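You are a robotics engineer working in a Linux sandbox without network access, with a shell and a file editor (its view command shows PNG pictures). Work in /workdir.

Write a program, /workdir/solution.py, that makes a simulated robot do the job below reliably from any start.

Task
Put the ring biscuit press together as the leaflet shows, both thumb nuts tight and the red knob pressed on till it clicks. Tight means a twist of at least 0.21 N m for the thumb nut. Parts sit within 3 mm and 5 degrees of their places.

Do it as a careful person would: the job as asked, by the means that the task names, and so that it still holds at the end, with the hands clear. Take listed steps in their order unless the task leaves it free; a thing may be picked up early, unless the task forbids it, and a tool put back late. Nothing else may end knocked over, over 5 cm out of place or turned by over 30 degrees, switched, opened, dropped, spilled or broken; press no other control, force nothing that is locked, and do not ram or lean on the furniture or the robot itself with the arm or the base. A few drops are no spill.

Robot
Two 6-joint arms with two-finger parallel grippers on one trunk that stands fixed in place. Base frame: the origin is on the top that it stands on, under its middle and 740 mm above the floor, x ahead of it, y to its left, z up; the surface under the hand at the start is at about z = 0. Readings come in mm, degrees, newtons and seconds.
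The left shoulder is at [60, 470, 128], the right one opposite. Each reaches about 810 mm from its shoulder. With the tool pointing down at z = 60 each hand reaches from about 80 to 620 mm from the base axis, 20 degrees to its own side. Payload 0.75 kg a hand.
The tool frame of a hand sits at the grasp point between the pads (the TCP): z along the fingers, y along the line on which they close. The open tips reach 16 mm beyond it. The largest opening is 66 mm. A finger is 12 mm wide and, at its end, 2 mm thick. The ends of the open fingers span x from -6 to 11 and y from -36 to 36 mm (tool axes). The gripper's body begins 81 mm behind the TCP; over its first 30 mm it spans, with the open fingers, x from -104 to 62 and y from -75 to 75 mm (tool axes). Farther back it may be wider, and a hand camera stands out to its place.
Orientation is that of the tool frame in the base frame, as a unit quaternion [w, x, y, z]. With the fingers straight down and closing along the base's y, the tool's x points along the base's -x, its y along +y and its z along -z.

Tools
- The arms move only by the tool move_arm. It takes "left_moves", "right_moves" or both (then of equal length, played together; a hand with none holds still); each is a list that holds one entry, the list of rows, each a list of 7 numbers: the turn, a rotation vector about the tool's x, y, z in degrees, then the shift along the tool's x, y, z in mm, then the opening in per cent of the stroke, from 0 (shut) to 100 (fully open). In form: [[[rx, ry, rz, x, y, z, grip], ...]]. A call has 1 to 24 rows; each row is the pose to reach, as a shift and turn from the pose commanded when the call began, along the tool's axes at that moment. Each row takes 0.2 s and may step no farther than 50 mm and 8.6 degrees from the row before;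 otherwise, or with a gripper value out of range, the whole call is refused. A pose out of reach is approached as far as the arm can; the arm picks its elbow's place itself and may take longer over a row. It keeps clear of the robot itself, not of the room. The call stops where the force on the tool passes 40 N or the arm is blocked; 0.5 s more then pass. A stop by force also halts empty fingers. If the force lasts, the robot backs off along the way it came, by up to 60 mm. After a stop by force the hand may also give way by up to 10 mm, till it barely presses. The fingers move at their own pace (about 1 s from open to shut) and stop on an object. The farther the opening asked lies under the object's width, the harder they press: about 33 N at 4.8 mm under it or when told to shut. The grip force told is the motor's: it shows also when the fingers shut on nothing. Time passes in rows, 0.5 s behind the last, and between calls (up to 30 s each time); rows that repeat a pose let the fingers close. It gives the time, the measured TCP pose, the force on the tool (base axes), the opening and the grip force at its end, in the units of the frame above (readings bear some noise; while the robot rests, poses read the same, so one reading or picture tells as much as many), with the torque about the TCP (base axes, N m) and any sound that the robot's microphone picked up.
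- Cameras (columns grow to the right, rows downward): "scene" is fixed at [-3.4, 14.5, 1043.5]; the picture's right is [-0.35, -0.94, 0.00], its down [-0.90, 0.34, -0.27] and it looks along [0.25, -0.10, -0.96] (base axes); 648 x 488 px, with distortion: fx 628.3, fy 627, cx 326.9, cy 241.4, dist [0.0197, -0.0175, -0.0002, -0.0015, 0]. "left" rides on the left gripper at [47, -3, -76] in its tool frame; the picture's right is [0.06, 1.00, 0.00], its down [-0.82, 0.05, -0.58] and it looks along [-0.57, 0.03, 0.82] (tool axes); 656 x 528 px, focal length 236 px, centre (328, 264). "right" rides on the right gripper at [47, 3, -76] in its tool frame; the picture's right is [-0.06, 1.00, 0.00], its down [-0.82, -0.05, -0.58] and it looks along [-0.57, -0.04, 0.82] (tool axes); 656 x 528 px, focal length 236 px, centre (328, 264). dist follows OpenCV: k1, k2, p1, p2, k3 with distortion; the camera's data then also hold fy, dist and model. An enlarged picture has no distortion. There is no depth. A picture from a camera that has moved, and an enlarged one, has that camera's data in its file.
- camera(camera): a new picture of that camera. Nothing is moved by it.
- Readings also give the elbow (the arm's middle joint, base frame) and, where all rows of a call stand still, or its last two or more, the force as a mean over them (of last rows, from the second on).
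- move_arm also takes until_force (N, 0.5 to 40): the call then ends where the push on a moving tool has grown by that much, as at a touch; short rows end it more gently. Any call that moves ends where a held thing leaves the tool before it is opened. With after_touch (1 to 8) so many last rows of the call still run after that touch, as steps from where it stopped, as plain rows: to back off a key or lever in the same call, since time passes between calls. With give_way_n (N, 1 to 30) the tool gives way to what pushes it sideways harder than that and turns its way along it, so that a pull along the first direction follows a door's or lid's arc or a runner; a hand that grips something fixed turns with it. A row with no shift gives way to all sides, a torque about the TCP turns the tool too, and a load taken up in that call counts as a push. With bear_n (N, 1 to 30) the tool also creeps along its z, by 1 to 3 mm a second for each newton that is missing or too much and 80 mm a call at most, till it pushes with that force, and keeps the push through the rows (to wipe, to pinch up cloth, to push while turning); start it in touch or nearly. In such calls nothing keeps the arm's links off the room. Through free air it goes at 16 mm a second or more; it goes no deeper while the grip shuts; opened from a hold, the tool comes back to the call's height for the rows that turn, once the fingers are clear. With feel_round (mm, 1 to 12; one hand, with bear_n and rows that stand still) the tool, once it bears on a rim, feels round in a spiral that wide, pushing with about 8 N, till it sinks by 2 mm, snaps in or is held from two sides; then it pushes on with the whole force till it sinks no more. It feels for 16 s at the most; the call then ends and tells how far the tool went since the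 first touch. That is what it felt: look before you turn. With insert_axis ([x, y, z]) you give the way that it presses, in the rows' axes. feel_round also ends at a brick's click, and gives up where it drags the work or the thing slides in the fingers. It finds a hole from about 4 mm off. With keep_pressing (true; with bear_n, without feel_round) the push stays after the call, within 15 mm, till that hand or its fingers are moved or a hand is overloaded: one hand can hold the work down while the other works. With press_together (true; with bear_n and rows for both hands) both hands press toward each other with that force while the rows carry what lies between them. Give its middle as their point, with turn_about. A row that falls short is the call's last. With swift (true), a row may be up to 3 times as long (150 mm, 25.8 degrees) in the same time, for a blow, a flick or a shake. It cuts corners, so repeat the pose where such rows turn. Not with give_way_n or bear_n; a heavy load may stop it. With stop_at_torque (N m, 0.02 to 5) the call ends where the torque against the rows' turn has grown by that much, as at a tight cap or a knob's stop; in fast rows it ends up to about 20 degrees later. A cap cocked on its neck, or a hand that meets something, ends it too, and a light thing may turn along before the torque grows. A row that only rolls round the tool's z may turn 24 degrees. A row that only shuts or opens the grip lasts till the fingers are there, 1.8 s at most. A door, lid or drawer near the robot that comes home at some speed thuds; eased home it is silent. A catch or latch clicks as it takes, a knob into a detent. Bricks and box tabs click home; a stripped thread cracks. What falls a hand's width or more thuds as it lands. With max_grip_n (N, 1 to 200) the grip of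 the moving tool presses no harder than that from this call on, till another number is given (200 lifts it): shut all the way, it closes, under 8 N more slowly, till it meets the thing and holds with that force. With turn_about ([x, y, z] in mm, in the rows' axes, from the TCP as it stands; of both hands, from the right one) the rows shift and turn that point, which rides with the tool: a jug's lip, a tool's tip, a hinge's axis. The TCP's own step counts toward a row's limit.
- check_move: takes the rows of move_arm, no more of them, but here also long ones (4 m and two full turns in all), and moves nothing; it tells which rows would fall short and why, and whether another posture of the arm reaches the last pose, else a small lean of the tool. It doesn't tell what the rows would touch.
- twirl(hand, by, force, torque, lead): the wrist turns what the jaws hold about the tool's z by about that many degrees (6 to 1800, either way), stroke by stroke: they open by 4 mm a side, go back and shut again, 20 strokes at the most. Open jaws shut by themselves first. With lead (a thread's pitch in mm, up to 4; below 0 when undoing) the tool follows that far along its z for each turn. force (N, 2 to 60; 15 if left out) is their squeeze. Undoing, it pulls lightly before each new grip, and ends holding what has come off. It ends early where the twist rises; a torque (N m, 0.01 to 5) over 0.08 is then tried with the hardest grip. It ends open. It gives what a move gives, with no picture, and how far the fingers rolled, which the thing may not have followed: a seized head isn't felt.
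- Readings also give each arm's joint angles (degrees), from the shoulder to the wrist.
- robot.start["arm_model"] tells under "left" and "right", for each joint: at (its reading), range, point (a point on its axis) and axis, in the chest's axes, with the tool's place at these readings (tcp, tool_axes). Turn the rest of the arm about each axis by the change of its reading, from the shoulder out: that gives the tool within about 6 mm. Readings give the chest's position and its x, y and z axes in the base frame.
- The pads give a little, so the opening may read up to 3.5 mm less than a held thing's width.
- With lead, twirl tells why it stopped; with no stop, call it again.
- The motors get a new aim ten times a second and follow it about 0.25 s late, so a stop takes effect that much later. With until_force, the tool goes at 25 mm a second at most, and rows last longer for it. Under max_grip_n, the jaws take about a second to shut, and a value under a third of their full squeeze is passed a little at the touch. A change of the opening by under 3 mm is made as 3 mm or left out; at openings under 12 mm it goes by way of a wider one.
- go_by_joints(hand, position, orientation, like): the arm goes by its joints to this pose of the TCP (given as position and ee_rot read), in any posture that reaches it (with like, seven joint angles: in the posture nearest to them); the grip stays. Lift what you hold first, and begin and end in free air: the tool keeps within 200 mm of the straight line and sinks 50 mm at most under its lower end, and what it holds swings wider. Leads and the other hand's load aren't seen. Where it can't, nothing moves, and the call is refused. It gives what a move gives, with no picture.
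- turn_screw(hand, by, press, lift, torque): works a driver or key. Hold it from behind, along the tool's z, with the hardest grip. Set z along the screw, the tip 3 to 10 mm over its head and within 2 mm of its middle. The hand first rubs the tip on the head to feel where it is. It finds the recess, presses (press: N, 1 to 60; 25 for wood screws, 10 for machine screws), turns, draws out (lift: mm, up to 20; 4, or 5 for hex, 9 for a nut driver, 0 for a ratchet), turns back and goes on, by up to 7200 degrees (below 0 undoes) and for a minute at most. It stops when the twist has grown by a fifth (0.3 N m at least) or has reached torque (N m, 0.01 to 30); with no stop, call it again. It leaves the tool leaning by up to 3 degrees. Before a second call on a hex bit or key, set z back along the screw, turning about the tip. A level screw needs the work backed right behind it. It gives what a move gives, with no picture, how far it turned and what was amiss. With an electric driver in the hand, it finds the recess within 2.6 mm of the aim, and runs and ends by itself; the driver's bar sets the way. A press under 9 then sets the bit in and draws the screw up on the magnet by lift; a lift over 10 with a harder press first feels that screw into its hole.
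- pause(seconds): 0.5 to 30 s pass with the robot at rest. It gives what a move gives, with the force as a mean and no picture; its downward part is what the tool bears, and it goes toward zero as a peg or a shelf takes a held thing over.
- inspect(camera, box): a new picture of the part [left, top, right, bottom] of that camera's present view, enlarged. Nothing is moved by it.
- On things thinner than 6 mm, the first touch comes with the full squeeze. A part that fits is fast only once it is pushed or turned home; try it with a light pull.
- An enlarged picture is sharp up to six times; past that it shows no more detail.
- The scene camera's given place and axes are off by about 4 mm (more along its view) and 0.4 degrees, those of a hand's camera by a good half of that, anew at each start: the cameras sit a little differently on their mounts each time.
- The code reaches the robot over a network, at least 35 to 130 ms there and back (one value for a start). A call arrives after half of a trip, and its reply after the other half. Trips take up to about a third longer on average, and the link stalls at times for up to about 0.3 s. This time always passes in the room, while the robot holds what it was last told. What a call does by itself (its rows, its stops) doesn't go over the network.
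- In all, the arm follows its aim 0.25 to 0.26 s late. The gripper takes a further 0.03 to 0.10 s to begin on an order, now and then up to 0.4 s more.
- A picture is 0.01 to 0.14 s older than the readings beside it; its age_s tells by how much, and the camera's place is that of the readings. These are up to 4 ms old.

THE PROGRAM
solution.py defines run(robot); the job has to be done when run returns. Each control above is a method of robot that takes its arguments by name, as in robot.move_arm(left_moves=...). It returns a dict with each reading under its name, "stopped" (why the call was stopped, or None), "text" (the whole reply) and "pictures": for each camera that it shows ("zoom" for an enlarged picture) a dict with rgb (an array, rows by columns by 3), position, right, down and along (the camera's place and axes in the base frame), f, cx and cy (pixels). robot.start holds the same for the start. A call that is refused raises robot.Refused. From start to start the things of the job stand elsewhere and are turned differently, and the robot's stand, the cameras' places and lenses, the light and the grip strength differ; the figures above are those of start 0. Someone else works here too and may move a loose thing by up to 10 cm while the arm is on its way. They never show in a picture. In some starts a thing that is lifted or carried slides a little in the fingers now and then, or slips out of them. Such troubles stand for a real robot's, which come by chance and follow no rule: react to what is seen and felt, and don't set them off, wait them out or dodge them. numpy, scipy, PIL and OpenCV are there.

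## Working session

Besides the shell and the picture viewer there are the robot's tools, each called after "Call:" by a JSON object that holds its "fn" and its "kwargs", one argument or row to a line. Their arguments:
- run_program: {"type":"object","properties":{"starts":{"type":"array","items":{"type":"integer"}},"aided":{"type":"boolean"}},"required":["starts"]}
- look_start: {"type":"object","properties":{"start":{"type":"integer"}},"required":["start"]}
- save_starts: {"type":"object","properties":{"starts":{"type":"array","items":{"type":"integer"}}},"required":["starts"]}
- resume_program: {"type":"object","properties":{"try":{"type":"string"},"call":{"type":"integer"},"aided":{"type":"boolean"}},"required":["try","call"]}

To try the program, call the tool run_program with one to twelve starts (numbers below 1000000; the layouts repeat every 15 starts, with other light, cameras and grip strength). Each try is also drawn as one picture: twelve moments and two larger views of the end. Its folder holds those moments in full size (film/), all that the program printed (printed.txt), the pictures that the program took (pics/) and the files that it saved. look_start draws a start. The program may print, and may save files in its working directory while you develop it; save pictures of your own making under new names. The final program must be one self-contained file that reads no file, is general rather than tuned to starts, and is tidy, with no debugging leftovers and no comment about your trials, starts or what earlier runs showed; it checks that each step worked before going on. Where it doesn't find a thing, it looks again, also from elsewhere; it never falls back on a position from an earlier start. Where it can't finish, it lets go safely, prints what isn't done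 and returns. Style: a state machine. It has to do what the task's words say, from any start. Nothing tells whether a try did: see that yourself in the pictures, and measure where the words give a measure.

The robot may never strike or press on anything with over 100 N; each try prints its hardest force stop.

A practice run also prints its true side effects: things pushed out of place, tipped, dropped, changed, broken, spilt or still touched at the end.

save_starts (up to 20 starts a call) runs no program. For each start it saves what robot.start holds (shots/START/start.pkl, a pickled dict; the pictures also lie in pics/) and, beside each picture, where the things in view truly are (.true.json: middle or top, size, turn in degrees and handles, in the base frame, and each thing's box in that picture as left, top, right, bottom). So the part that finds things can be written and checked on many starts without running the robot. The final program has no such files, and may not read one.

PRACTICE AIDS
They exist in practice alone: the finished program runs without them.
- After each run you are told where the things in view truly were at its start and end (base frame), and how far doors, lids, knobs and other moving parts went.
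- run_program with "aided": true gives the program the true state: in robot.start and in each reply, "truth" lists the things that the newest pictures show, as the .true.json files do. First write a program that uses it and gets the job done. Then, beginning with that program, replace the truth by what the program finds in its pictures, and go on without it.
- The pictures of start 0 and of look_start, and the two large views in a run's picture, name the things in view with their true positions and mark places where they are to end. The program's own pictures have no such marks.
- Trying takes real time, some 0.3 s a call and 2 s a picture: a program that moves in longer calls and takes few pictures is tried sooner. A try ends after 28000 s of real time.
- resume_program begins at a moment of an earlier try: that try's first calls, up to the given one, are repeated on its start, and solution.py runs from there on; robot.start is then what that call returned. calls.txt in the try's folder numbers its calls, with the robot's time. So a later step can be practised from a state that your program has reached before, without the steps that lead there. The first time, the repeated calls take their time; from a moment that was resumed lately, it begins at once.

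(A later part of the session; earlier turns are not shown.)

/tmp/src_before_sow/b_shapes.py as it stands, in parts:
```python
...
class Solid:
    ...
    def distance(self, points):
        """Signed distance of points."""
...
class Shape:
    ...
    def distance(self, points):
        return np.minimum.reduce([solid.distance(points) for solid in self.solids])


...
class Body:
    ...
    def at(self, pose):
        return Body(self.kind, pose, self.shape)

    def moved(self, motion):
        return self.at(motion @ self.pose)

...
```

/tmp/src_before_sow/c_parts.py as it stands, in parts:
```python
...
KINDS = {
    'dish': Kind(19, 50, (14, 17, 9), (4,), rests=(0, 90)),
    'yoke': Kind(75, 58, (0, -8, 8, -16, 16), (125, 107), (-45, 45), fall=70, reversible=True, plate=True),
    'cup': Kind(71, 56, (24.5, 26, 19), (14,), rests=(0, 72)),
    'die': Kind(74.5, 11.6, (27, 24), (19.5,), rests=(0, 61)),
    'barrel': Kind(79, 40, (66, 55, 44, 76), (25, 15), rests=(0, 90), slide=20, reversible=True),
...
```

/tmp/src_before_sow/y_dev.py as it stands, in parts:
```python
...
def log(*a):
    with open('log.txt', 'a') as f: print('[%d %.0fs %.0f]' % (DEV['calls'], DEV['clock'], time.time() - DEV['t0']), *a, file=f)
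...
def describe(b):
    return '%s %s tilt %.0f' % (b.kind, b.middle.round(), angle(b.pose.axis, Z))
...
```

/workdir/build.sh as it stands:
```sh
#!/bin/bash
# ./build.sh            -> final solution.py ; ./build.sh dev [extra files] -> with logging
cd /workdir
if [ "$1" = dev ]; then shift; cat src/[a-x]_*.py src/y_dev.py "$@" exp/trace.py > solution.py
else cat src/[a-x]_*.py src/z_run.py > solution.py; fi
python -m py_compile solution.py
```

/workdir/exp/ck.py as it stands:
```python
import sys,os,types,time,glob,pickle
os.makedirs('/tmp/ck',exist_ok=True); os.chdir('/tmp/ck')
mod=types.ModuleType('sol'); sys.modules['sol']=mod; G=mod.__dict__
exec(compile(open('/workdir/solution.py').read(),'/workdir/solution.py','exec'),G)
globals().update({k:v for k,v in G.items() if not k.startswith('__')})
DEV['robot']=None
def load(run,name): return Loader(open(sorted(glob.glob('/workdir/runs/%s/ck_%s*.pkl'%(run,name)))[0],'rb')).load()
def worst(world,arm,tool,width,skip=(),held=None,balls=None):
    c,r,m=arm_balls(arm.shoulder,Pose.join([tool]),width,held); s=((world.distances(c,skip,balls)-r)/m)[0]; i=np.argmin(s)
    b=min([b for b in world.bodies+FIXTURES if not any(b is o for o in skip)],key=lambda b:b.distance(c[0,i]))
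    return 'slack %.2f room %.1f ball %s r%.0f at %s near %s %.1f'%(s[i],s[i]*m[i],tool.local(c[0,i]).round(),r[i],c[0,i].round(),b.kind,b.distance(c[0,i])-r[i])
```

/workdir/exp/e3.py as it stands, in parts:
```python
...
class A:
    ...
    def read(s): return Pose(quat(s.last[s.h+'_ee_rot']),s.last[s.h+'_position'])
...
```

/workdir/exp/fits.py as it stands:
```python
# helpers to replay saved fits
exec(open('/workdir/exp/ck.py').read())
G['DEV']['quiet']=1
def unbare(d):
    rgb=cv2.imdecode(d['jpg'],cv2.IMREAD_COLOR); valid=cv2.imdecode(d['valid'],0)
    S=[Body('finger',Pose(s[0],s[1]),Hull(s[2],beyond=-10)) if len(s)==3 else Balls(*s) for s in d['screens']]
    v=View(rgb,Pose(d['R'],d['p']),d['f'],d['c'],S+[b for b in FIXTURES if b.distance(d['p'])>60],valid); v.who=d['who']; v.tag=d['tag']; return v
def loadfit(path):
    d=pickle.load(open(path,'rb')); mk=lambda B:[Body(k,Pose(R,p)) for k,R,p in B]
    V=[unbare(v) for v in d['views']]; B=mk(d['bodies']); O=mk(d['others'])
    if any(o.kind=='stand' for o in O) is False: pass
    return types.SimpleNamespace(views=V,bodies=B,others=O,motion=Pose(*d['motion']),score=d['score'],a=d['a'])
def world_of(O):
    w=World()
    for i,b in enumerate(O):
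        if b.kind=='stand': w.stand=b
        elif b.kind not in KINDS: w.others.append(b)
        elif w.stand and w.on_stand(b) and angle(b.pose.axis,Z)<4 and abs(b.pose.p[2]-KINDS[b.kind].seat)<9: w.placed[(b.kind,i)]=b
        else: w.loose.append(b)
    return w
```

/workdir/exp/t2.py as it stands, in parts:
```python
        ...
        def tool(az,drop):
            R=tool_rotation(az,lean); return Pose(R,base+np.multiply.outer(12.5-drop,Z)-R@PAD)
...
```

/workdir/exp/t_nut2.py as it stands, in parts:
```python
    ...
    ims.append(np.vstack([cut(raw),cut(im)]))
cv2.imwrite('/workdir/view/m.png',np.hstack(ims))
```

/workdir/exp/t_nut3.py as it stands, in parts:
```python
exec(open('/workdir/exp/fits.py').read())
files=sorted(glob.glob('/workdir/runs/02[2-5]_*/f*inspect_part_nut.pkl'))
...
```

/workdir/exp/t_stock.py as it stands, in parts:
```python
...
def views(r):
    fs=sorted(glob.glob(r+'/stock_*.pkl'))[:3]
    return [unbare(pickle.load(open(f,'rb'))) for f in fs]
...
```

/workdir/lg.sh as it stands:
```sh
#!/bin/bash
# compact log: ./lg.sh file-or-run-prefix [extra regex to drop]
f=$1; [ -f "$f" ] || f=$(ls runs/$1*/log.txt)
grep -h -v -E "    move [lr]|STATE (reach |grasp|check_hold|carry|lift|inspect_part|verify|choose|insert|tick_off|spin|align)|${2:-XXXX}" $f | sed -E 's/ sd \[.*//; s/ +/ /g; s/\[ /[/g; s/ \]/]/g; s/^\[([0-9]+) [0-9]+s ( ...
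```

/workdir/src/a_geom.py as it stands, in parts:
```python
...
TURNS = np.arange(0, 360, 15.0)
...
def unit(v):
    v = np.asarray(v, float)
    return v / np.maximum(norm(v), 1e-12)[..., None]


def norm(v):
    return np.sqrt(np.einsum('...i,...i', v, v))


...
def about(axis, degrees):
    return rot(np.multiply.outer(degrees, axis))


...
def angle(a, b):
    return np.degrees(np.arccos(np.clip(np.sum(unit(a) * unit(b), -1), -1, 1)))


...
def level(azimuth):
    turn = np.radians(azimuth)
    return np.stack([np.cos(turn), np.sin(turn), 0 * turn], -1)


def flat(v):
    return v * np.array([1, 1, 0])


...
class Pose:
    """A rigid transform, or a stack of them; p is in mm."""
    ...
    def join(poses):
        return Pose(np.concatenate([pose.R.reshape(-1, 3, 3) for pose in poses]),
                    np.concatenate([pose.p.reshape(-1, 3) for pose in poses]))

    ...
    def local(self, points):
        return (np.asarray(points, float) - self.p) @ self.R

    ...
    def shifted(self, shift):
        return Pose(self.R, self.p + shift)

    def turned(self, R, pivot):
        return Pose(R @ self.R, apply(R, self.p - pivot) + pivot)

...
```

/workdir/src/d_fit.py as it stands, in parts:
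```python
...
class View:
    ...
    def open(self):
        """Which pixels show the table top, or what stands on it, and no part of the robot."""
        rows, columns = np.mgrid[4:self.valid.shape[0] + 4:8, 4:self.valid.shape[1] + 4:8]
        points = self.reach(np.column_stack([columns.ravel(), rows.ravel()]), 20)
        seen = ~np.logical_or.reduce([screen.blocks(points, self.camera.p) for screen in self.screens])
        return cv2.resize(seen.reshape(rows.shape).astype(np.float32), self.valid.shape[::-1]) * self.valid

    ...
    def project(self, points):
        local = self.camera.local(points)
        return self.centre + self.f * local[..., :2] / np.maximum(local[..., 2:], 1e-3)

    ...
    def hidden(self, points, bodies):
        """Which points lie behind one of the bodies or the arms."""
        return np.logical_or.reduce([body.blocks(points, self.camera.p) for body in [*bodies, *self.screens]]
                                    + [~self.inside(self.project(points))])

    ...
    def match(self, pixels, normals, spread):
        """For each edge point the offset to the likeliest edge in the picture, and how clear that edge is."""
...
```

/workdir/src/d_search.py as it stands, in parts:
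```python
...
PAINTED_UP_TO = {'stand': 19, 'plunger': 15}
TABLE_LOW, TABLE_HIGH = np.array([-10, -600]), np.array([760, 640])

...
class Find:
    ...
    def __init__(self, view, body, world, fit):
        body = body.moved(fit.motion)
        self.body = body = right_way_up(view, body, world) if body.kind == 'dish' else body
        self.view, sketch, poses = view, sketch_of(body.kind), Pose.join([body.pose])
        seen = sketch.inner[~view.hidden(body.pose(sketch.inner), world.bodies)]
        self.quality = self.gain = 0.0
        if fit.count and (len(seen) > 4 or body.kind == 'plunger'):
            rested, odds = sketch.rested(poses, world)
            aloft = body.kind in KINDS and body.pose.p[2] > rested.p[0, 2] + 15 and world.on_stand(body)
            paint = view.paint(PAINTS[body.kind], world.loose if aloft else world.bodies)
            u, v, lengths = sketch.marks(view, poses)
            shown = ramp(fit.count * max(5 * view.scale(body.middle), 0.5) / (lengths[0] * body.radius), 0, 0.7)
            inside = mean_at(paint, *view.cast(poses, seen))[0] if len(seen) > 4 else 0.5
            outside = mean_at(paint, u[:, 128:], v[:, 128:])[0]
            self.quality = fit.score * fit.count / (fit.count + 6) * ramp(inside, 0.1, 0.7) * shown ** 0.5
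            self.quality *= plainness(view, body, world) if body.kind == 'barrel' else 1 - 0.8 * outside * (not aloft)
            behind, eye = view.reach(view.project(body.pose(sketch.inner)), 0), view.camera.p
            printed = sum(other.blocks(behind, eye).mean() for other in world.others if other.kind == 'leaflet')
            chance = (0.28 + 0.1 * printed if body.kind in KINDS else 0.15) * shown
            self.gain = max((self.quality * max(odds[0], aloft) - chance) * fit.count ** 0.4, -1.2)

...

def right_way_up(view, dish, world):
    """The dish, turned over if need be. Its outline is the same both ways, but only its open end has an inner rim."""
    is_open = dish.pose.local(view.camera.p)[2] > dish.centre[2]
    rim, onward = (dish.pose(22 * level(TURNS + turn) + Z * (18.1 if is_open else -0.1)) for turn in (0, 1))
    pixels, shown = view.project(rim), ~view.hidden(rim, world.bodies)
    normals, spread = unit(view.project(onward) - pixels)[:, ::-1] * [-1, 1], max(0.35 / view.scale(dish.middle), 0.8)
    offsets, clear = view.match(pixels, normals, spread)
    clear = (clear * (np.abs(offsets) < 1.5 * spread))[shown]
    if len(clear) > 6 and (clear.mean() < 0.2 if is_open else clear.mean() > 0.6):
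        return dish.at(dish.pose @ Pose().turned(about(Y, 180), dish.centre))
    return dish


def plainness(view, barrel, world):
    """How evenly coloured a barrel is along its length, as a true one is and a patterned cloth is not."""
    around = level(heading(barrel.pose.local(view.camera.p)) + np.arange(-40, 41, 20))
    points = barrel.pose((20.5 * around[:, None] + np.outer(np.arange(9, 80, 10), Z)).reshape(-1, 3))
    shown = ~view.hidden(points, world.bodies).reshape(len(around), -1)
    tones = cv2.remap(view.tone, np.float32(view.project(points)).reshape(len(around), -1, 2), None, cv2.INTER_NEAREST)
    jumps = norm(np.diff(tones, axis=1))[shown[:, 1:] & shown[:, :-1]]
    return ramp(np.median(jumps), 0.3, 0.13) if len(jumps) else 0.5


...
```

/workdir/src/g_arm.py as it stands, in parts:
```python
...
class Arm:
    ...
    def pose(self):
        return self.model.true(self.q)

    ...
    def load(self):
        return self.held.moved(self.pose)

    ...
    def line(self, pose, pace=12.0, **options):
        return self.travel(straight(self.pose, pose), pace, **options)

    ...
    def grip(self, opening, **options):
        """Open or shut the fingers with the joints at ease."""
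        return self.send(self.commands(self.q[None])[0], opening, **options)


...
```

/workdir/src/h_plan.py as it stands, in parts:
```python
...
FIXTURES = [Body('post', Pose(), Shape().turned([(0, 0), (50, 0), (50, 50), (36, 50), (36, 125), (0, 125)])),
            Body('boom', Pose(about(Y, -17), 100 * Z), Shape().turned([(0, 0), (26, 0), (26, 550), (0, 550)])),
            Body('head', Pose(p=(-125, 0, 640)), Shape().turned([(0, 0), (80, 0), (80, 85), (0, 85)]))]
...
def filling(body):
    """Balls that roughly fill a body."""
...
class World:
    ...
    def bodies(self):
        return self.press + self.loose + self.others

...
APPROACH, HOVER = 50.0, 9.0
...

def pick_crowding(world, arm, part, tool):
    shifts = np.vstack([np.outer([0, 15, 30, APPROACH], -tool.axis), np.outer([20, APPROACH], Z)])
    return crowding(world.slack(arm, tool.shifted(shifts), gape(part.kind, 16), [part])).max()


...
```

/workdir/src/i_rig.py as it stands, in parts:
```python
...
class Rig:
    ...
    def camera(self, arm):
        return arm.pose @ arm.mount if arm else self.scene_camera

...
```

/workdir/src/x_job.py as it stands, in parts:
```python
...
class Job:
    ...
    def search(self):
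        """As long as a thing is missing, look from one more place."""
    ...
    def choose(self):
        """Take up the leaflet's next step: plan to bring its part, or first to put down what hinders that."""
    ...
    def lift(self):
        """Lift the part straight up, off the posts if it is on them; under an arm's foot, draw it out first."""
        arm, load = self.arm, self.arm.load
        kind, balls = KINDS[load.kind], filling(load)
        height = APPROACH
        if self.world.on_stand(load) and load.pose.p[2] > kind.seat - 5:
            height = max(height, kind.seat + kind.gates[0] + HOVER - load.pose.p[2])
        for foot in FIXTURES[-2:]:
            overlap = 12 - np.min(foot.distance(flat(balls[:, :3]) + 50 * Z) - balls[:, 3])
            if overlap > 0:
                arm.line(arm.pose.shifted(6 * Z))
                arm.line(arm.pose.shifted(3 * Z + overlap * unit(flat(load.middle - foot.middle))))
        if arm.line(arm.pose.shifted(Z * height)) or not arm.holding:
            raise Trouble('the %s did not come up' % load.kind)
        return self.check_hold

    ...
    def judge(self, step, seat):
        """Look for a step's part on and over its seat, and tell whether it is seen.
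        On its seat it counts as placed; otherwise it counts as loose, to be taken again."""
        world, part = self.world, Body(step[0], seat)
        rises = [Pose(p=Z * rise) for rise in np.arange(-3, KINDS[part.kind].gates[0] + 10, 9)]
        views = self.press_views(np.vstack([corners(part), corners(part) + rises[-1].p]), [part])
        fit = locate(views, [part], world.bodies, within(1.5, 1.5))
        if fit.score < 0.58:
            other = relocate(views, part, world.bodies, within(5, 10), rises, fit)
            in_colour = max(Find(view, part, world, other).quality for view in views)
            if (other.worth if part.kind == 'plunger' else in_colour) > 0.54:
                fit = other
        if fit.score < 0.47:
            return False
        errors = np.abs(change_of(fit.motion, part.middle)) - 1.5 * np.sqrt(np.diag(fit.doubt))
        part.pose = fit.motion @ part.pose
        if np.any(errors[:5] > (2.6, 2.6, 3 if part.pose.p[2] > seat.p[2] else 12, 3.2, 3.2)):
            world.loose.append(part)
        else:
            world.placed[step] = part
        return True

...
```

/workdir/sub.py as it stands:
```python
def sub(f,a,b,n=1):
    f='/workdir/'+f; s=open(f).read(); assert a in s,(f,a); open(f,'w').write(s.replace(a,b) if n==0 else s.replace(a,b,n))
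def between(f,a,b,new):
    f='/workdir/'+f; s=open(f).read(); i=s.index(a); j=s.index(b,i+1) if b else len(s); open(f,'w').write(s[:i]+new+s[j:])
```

```bash
cd /workdir && python - <<'EOF'
from sub import *
between('src/d_search.py','def right_way_up(view, dish, world):','def plainness(','''def right_way_up(view, part, world):
    """The part, turned over if the picture shows its telltale rim on the wrong end, or lacks it on the right one."""
    radius, height, middle = TELLTALES[part.kind]
    eye, scale = unit(part.pose.local(view.camera.p) - middle * Z), view.scale(part.middle)
    facing = eye[2] * (height - middle) > 0
    rim, onward = (part.pose(radius * level(TURNS + turn) + Z * (height if facing else 2 * middle - height))
                   for turn in (0, 1))
    pixels, shown, spread = view.project(rim), ~view.hidden(rim, world.bodies), max(0.35 / scale, 0.8)
    offsets, clear = view.match(pixels, unit(view.project(onward) - pixels)[:, ::-1] * [-1, 1], spread)
    clear = (clear * (np.abs(offsets) < 1.5 * spread))[shown]
    if len(clear) > 6 and radius > 20 * scale and abs(eye[2]) > 0.3:
        if clear.mean() < 0.2 if facing else clear.mean() > 0.62:
            return part.at(part.pose @ Pose().turned(about(Y, 180), middle * Z))
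    return part


''')
sub('src/d_search.py',"if body.kind == 'dish' else body\n","if body.kind in TELLTALES else body\n")
sub('src/d_search.py',"TABLE_LOW, TABLE_HIGH =","""# Two parts look much the same both ways up. For each: the radius and height of a rim that only one end has,
# and the height about which the rest is mirrored.
TELLTALES = {'dish': (22, 18.1, 9), 'nut': (5.2, 0, 10.85)}
TABLE_LOW, TABLE_HIGH =""")
sub('src/h_plan.py','''def pick_crowding(world, arm, part, tool):
    shifts = np.vstack([np.outer([0, 15, 30, APPROACH], -tool.axis), np.outer([20, APPROACH], Z)])
''','''def way_out(part):
    """How a part that lies under an arm's foot has to be drawn out before it can be lifted."""
    balls, foot = filling(part), min(FIXTURES[-2:], key=lambda foot: norm(foot.middle - part.middle))
    overlap = 12 - np.min(foot.distance(flat(balls[:, :3]) + 50 * Z) - balls[:, 3])
    return max(overlap, 0) * unit(flat(part.middle - foot.middle))


def pick_crowding(world, arm, part, tool):
    shifts = np.vstack([np.outer([0, 15, 30, APPROACH], -tool.axis), np.outer([20, APPROACH], Z) + way_out(part)])
''')
sub('src/x_job.py','''        kind, balls = KINDS[load.kind], filling(load)
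        height = APPROACH
''','''        kind, height, outward = KINDS[load.kind], APPROACH, way_out(load)
''')
sub('src/x_job.py','''        for foot in FIXTURES[-2:]:
            overlap = 12 - np.min(foot.distance(flat(balls[:, :3]) + 50 * Z) - balls[:, 3])
            if overlap > 0:
                arm.line(arm.pose.shifted(6 * Z))
                arm.line(arm.pose.shifted(3 * Z + overlap * unit(flat(load.middle - foot.middle))))
''','''        if outward.any():
            arm.line(arm.pose.shifted(6 * Z))
            arm.line(arm.pose.shifted(3 * Z + outward))
''')
sub('src/x_job.py',"seat.p[2] else 12, 3.2","seat.p[2] else 8, 3.2")
EOF
cat sub.py; grep -n "def right_way_up" -B3 -A20 src/d_search.py | head -40; ./build.sh dev
python - <<'EOF'
import glob,re
for f in sorted(glob.glob('/workdir/runs/025*/log.txt')):
    out={};cur=None;st=None;drops=[]
    for l in open(f):
        m=re.search(r"STATE (\w+) \('(\w+)', (-?\d)",l)
        if m: st=m.group(1); step=m.group(2)+m.group(3)
        m=re.search(r"fit f\d+_(\w+?)_(\w+) ",l)
        if m: cur=l
        m=re.search(r"truth \[\S+, \S+, (\S+)\] tilt (\d+)",l)
        if m and st in('verify','check_nut') and step[:3] in cur.split()[4]: out[step]=(m.group(1),m.group(2))
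        m=re.search(r"INJECTED DROP (\w+)",l)
        if m: drops.append(m.group(1))
    print(f[14:25],drops,' '.join('%s:%s/%s'%(k,*v) for k,v in out.items()))
EOF
```

```text
def sub(f,a,b,n=1):
    f='/workdir/'+f; s=open(f).read(); assert a in s,(f,a); open(f,'w').write(s.replace(a,b) if n==0 else s.replace(a,b,n))
def between(f,a,b,new):
    f='/workdir/'+f; s=open(f).read(); i=s.index(a); j=s.index(b,i+1) if b else len(s); open(f,'w').write(s[:i]+new+s[j:])
148-        return body.at(pose.shifted(-sight / sight[2] * pose.p[2]))
149-
150-
151:def right_way_up(view, part, world):
152-    """The part, turned over if the picture shows its telltale rim on the wrong end, or lacks it on the right one."""
153-    radius, height, middle = TELLTALES[part.kind]
154-    eye, scale = unit(part.pose.local(view.camera.p) - middle * Z), view.scale(part.middle)
155-    facing = eye[2] * (height - middle) > 0
156-    rim, onward = (part.pose(radius * level(TURNS + turn) + Z * (height if facing else 2 * middle - height))
157-                   for turn in (0, 1))
158-    pixels, shown, spread = view.project(rim), ~view.hidden(rim, world.bodies), max(0.35 / scale, 0.8)
159-    offsets, clear = view.match(pixels, unit(view.project(onward) - pixels)[:, ::-1] * [-1, 1], spread)
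160-    clear = (clear * (np.abs(offsets) < 1.5 * spread))[shown]
161-    if len(clear) > 6 and radius > 20 * scale and abs(eye[2]) > 0.3:
162-        if clear.mean() < 0.2 if facing else clear.mean() > 0.62:
163-            return part.at(part.pose @ Pose().turned(about(Y, 180), middle * Z))
164-    return part
165-
166-
167-def plainness(view, barrel, world):
168-    """How evenly coloured a barrel is along its length, as a true one is and a patterned cloth is not."""
169-    around = level(heading(barrel.pose.local(view.camera.p)) + np.arange(-40, 41, 20))
170-    points = barrel.pose((20.5 * around[:, None] + np.outer(np.arange(9, 80, 10), Z)).reshape(-1, 3))
171-    shown = ~view.hidden(points, world.bodies).reshape(len(around), -1)
025_start65 ['cup', 'die', 'nut', 'knob'] dish0:28.0/0 yoke0:80.0/0 cup0:83.0/0 die0:90.0/0 barrel0:124.0/0 plunger0:169.0/0 sleeve-1:128.0/0 sleeve1:128.0/0 bridge0:176.0/0 nut-1:190.0/0 nut1:190.0/0 knob0:238.0/0
025_start66 ['die', 'nut', 'knob'] dish0:28.0/0 yoke0:80.0/0 cup0:83.0/0 die0:90.0/0 barrel0:124.0/0 plunger0:169.0/0 sleeve-1:128.0/0 sleeve1:128.0/0 bridge0:176.0/0 nut-1:190.0/0 nut1:190.0/0 knob0:238.0/0
025_start67 ['yoke', 'die', 'bridge', 'nut', 'knob'] dish0:28.0/0 yoke0:80.0/0 cup0:83.0/0 die0:90.0/0 barrel0:124.0/0 plunger0:169.0/0 sleeve-1:128.0/0 sleeve1:128.0/0 bridge0:176.0/180 nut-1:190.0/0 nut1:190.0/0 knob0:238.0/0
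025_start69 ['dish', 'sleeve', 'nut', 'knob'] dish0:28.0/0 yoke0:80.0/0 cup0:83.0/0 die0:90.0/0 barrel0:124.0/0 plunger0:169.0/0 sleeve-1:128.0/0 sleeve1:128.0/0 bridge0:176.0/0 nut-1:190.0/0 nut1:190.0/0 knob0:238.0/0
025_start71 ['yoke', 'cup', 'die', 'nut'] dish0:28.0/0 yoke0:80.0/0 cup0:83.0/0 die0:90.0/0 barrel0:124.0/0 plunger0:169.0/0 sleeve-1:128.0/0 sleeve1:128.0/0 bridge0:176.0/0 nut-1:190.0/0 nut1:190.0/180
025_start72 ['plunger', 'nut'] dish0:28.0/0 yoke0:80.0/0 cup0:83.0/0 die0:90.0/0 barrel0:124.0/0 plunger0:169.0/0 sleeve-1:128.0/0 sleeve1:128.0/0 bridge0:176.0/0 nut-1:190.0/0
025_start74 ['die', 'plunger', 'nut', 'knob'] dish0:28.0/0 yoke0:80.0/0 cup0:83.0/0 die0:90.0/0 barrel0:124.0/0 plunger0:169.0/0 sleeve-1:128.0/0 sleeve1:128.0/0 bridge0:176.0/0 nut-1:190.0/0 nut1:190.0/0 knob0:238.0/0
025_start75 ['bridge', 'nut', 'knob'] dish0:28.0/0 yoke0:80.0/0 cup0:83.0/0 die0:90.0/0 barrel0:124.0/0 plunger0:169.0/0 sleeve-1:128.0/0 sleeve1:128.0/0 bridge0:176.0/0 nut-1:190.0/0 nut1:190.0/0 knob0:238.0/1
```

```bash
cd /workdir && ls runs/025_start67/f*bridge.jpg; cat > exp/t_raw.py <<'EOF'
exec(open('/workdir/exp/fits.py').read())
ims=[]
for p in sys.argv[2:]:
    f=loadfit(glob.glob('/workdir/runs/%s*.pkl'%p)[0]); v=f.views[int(sys.argv[1])]
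    raw=(255*(v.rgb[:,:,::-1]/255.)**0.7).astype(np.uint8); raw=cv2.resize(raw,(800,int(800*raw.shape[0]/raw.shape[1])))
    raw=cv2.copyMakeBorder(raw,0,max(644-raw.shape[0],0),0,0,0)[:644]; cv2.putText(raw,p,(5,20),0,0.6,(0,255,255),2); ims.append(raw)
while len(ims)%3 and len(ims)>3: ims.append(0*ims[0])
cv2.imwrite('/workdir/view/m.png',np.vstack([np.hstack(ims[i:i+3]) for i in range(0,len(ims),3)]))
EOF
W=150 ./lg.sh 025_start67 | grep -A1 -E "fit f.*(inspect_part|check_hold)_bridge" | grep -v "^--"
```

```text
runs/025_start67/f123_inspect_part_bridge.jpg
runs/025_start67/f124_check_hold_bridge.jpg
runs/025_start67/f131_inspect_part_bridge.jpg
runs/025_start67/f132_check_hold_bridge.jpg
runs/025_start67/f133_align_bridge.jpg
runs/025_start67/f135_verify_bridge.jpg
runs/025_start67/f143_audit_bridge.jpg
534 2272 fit f123_inspect_part_bridge ['left'] score 0.85 n 283 shift [2.11 -1.07 -0.74] turn [-0.04 0.94 -0.36]
534 2272 truth [306.0, 283.0, 14.0] tilt 0 yaw -91.0 mine-truth [3.89 4.34 0.11] tilt 0.2
540 2283 fit f124_check_hold_bridge ['left'] score 0.80 n 279 shift [0.04 -0.5 -0.55] turn [-0.24 0.91 0.02]
540 2283 truth [308.0, 283.0, 63.0] tilt 0 yaw -91.0 mine-truth [4.23 4.58 0.42] tilt 0.8
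540 2284 fit f124_check_hold_bridge ['left'] score 0.80 n 280 shift [-0.08 -0.55 6.4] turn [-0.26 0.39 0.01]
540 2284 truth [308.0, 283.0, 63.0] tilt 0 yaw -91.0 mine-truth [4.25 4.56 0.37] tilt 0.3
568 2386 fit f131_inspect_part_bridge ['left'] score 0.85 n 288 shift [1.23 -0.03 -0.14] turn [2.38 -0.28 0.37]
568 2386 truth [242.0, 154.0, 13.0] tilt 175 yaw -102.0 mine-truth [3.71 4.65 -0.4] tilt 5.1
574 2399 fit f132_check_hold_bridge ['left'] score 0.87 n 232 shift [-0.09 -0.62 -0.43] turn [0.08 0.33 -0.02]
574 2399 truth [244.0, 154.0, 62.0] tilt 175 yaw -103.0 mine-truth [3.19 4.14 -0.18] tilt 5.6
574 2400 fit f132_check_hold_bridge ['left'] score 0.87 n 233 shift [-0.01 -0.71 6.53] turn [0.05 0.2 -0.03]
574 2400 truth [244.0, 154.0, 62.0] tilt 175 yaw -103.0 mine-truth [3.18 4.08 -0.22] tilt 5.6
```

```bash
cd /workdir && python exp/t_raw.py 0 025_start67/f123_insp 025_start67/f131_insp 025_start67/f132_check
```

```text
(no output)
```

View /workdir/view/m.png

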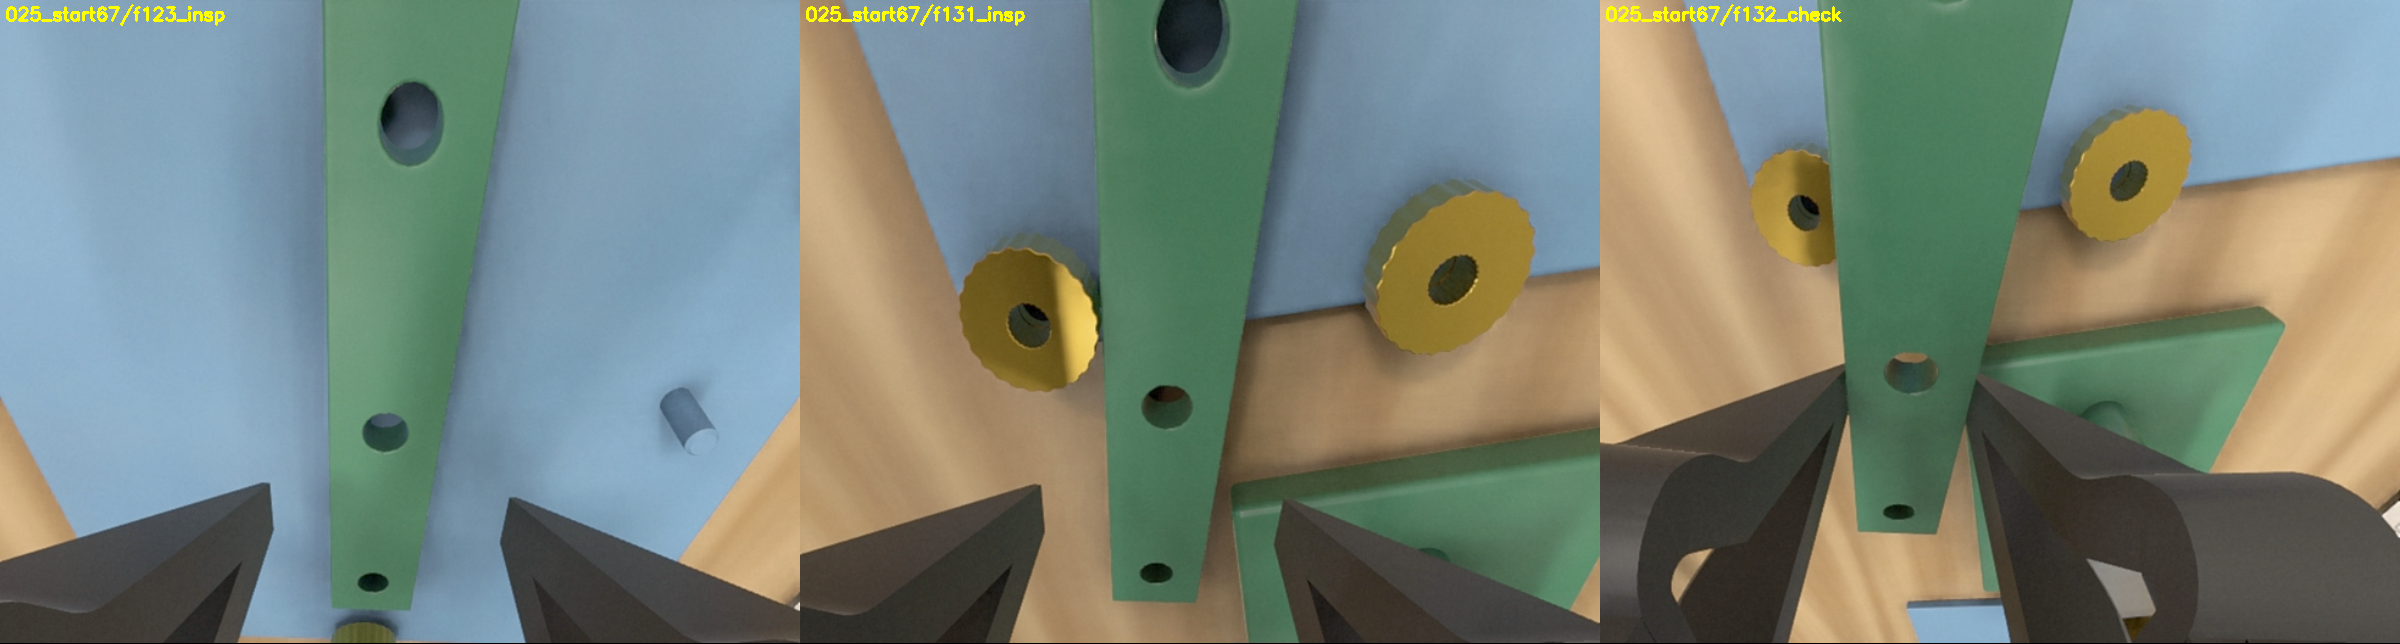

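```bash
cd /workdir && for r in 023_start48 023_start49 023_start58 024_start63 024_start64 024_start73 025_start69 025_start66; do echo $r $(ls runs/$r/f*_barrel.pkl | xargs -n1 basename | tr '\n' ' '); done; W=150 ./lg.sh 025_start69 | grep -A1 -E "fit f.*_barrel" | grep truth | head -12
```

```text
023_start48 f037_inspect_part_barrel.pkl f038_check_hold_barrel.pkl f039_align_barrel.pkl f041_verify_barrel.pkl
023_start49 f035_inspect_part_barrel.pkl f036_check_hold_barrel.pkl f037_align_barrel.pkl f039_verify_barrel.pkl
023_start58 f035_inspect_part_barrel.pkl f036_check_hold_barrel.pkl f037_align_barrel.pkl f039_verify_barrel.pkl
024_start63 f035_inspect_part_barrel.pkl f036_check_hold_barrel.pkl f037_align_barrel.pkl f039_align_barrel.pkl f041_verify_barrel.pkl
024_start64 f035_inspect_part_barrel.pkl f036_inspect_part_barrel.pkl f037_check_hold_barrel.pkl f038_align_barrel.pkl f040_verify_barrel.pkl
024_start73 f049_inspect_part_barrel.pkl f050_check_hold_barrel.pkl f051_align_barrel.pkl f053_verify_barrel.pkl
025_start69 f039_inspect_part_barrel.pkl f040_check_hold_barrel.pkl f041_align_barrel.pkl f043_verify_barrel.pkl
025_start66 f044_inspect_part_barrel.pkl f045_check_hold_barrel.pkl f046_align_barrel.pkl f048_verify_barrel.pkl
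154 864 truth [509.0, -221.0, 20.0] tilt 90 yaw 77.0 mine-truth [-2.35 -2.94 -0.37] tilt 90.0
160 877 truth [508.0, -222.0, 62.0] tilt 91 yaw 73.0 mine-truth [-2.19 -2.81 -0.8] tilt 91.4
160 877 truth [508.0, -222.0, 62.0] tilt 91 yaw 73.0 mine-truth [-2.19 -2.8 -0.81] tilt 91.4
160 877 truth [508.0, -222.0, 62.0] tilt 91 yaw 73.0 mine-truth [-2.19 -2.8 -0.81] tilt 91.4
160 878 truth [508.0, -222.0, 62.0] tilt 91 yaw 73.0 mine-truth [-10.13 -1.62 -16.24] tilt 86.4
164 896 truth [393.0, 11.0, 182.0] tilt 0 yaw 151.0 mine-truth [-0.45 -2.46 -0.21] tilt 0.3
164 897 truth [393.0, 11.0, 182.0] tilt 0 yaw 151.0 mine-truth [-0.45 -2.46 -0.23] tilt 0.3
164 899 truth [393.0, 11.0, 182.0] tilt 0 yaw 151.0 mine-truth [-0.45 -2.47 -0.26] tilt 0.3
164 900 truth [393.0, 11.0, 181.0] tilt 0 yaw 151.0 mine-truth [-0.44 -2.36 -19.24] tilt 0.3
164 901 truth [393.0, 11.0, 181.0] tilt 0 yaw 151.0 mine-truth [-0.44 -2.33 -22.06] tilt 0.3
164 902 truth [393.0, 11.0, 181.0] tilt 0 yaw 151.0 mine-truth [-0.46 -2.28 -32.69] tilt 0.3
178 944 truth [395.0, 13.0, 124.0] tilt 0 yaw 151.0 mine-truth [-0.28 -2.64 -0.02] tilt 0.0
```

```bash
cd /workdir && python exp/t_raw.py 1 023_start48/f041_ver 023_start49/f039_ver 023_start58/f039_ver 025_start69/f041_align_b 025_start66/f046_align_b 024_start73/f051_align_b; python - <<'EOF'
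import cv2
a=cv2.imread('/workdir/view/m.png'); cv2.imwrite('/workdir/view/m.png',cv2.resize(a,None,fx=.8,fy=.8,interpolation=cv2.INTER_AREA))
EOF
```

```text
(no output)
```

View /workdir/view/m.png

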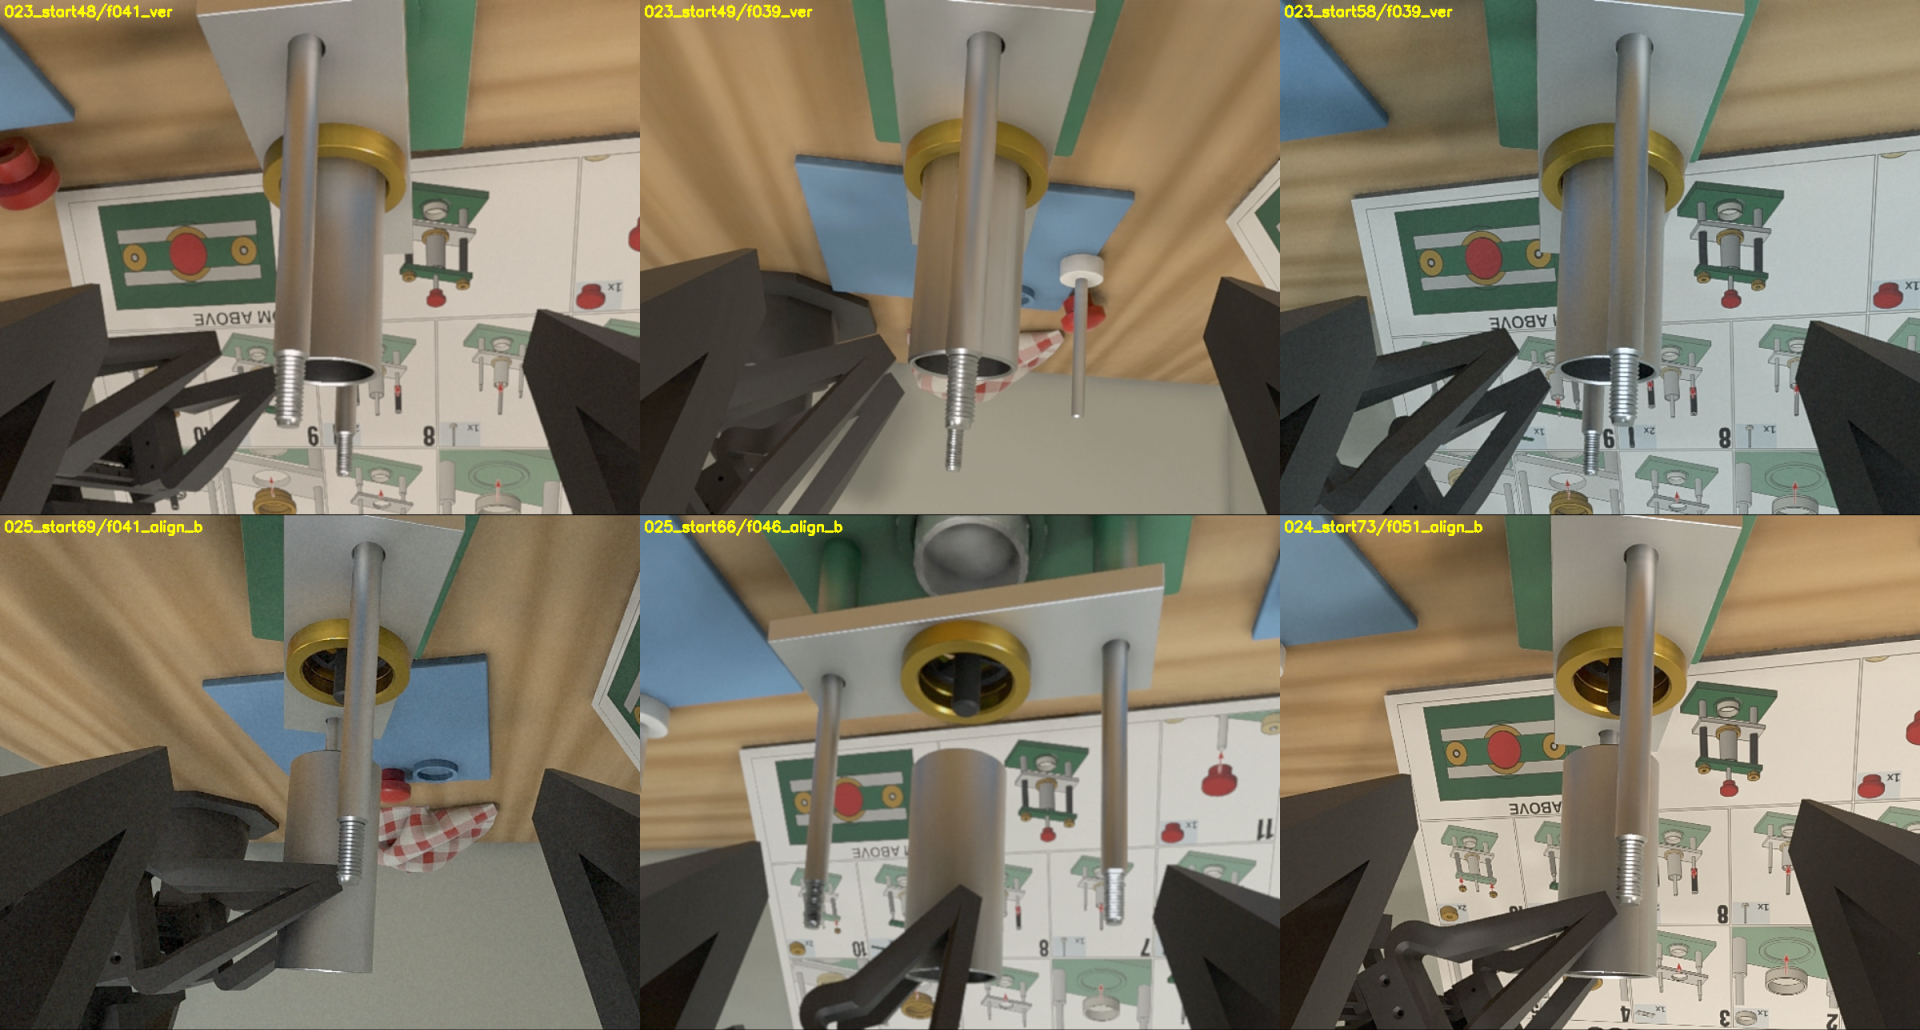

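```bash
cd /workdir && cat > exp/t_flip2.py <<'EOF'
exec(open('/workdir/exp/fits.py').read())
for kind in ('nut','dish'):
  n=0
  for p in sorted(glob.glob('/workdir/runs/02[2-5]_*/f*inspect_part_%s.pkl'%kind)):
    f=loadfit(p); w=world_of(f.others); b=f.bodies[0].moved(f.motion); v=f.views[0]; n+=1
    r=right_way_up(v,b,w)
    over=b.at(b.pose@Pose().turned(about(Y,180),TELLTALES[kind][2]*Z)); r2=right_way_up(v,over,w)
    if r is not b or r2 is over: print(p[14:-4],'tilt %.0f'%angle(b.pose.axis,Z),'flipped' if r is not b else 'kept','| mirrored:', 'flipped' if r2 is not over else 'kept',flush=True)
  print(kind,n)
job=load('025_start72','603_choose'); t=time.time(); job.shunned=[]; 
try: print(job.choose().__name__, describe(job.grip.part), job.grip.goal.seat, angle(job.grip.target.axis,Z), job.grip.cost, time.time()-t)
except Trouble as e: print(e)
job=load('025_start72','511_choose'); t=time.time()
try: print(job.choose().__name__, describe(job.grip.part), job.grip.goal.seat, angle(job.grip.target.axis,Z), job.grip.cost, time.time()-t)
except Trouble as e: print(e)
EOF
export OMP_NUM_THREADS=1 OPENBLAS_NUM_THREADS=1; python exp/t_flip2.py | awk '/flipped \||^nut|^dish|reach|way/ {print; next} {k++} END {print k, "kept both ways"}'
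```

```text
025_start71/f117_inspect_part_nut tilt 1 flipped | mirrored: kept
025_start72/f129_inspect_part_nut tilt 91 flipped | mirrored: kept
nut 80
024_start70/f006_inspect_part_dish tilt 180 flipped | mirrored: kept
024_start70/f008_inspect_part_dish tilt 180 flipped | mirrored: kept
024_start70/f012_inspect_part_dish tilt 90 flipped | mirrored: kept
024_start73/f005_inspect_part_dish tilt 179 flipped | mirrored: kept
024_start73/f009_inspect_part_dish tilt 90 flipped | mirrored: kept
dish 50
reach nut [ 170. -413.   14.] tilt 91 True 0.0 0.18598637675448168 0.6153969764709473
reach nut [ 173. -404.   14.] tilt 88 False 90.0 5.437167064883901 52.2409393787384
58 kept both ways
```

```bash
cd /workdir; ls runs/025_start71/ck_529*; echo "RESUME='/workdir/runs/025_start71/ck_529_choose.pkl'" > exp/res.py; ./build.sh dev exp/res.py; sed -n '527,531p' runs/025_start71/calls.txt | cut -c1-150
```

```text
runs/025_start71/ck_529_choose.pkl
527 930.6 s inspect
528 930.7 s inspect
529 930.8 s inspect
530 953.9 s move_arm
531 954.0 s inspect
```

Call:
{"fn": "resume_program", "kwargs": {
  "try": "025_start71",
  "call": 529,
  "aided": true
}}

```text
start 71: the program ran to its end; ended at 1360 s after 176 calls; force stops 0; side effects: none; picture: runs/026_start71/film.png
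truly, at the start (base frame, mm): press stand middle [261.0, 42.0, 100.0], turned -85.0 degrees; catch dish middle [197.0, -160.0, 17.0], turned -90.0 degrees; wide yoke middle [159.0, 249.0, 13.0], turned -124.0 degrees; die cup middle [197.0, -240.0, 20.0], turned -90.0 degrees; ring die middle [185.0, -351.0, 20.0], turned -49.0 degrees; dough barrel middle [354.0, -197.0, 52.0], turned 10.0 degrees; plunger middle [315.0, -136.0, 72.0], turned 20.0 degrees; spacer sleeve middle [332.0, 345.0, 51.0], turned -90.0 degrees; spacer sleeve middle [332.0, 285.0, 51.0], turned -90.0 degrees; narrow bridge middle [269.0, 386.0, 13.0], turned -91.0 degrees; thumb nut middle [376.0, 191.0, 11.0], turned 104.0 degrees; thumb nut middle [377.0, 361.0, 9.0], turned -130.0 degrees; palm knob middle [267.0, -321.0, 24.0], turned 124.0 degrees; draining board middle [257.0, -230.0, 8.0], turned -90.0 degrees; press leaflet middle [527.0, 20.0, 133.0], turned -90.0 degrees; peg board middle [257.0, 270.0, 14.0], turned -90.0 degrees
truly, at the end (base frame, mm): press stand middle [261.0, 42.0, 100.0], turned -85.0 degrees; catch dish middle [261.0, 42.0, 28.0], turned -70.0 degrees; wide yoke middle [261.0, 41.0, 80.0], turned -85.0 degrees; die cup middle [261.0, 42.0, 83.0], turned 169.0 degrees; dough barrel middle [261.0, 43.0, 124.0], turned 26.0 degrees; plunger middle [262.0, 43.0, 169.0], turned 34.0 degrees; spacer sleeve middle [266.0, -20.0, 128.0], turned -56.0 degrees; spacer sleeve middle [256.0, 103.0, 127.0], turned -96.0 degrees; narrow bridge middle [261.0, 42.0, 176.0], turned -86.0 degrees; thumb nut middle [265.0, -20.0, 190.0], turned 118.0 degrees; thumb nut middle [256.0, 104.0, 190.0], turned -160.0 degrees; palm knob middle [267.0, -321.0, 24.0],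 turned 124.0 degrees; tea towel middle [270.0, -527.0, 22.0], its own corners [[292.0, -442.0, 1.0], [215.0, -550.0, 1.0], [223.0, -612.0, 15.0], [360.0, -471.0, 1.0]], 23% lying open; peg board middle [255.0, 269.0, 14.0], turned -90.0 degrees; draining board middle [257.0, -230.0, 8.0], turned -90.0 degrees
Trouble at the nut: no way to take it
Trouble at the nut: no way to take it
Trouble at the nut: the fingers did not close on the nut
Trouble at the nut: the fingers did not close on the nut
Trouble at the nut: the fingers did not close on the nut
Trouble at the nut: the fingers did not close on the nut
Not done: nut, knob.
```

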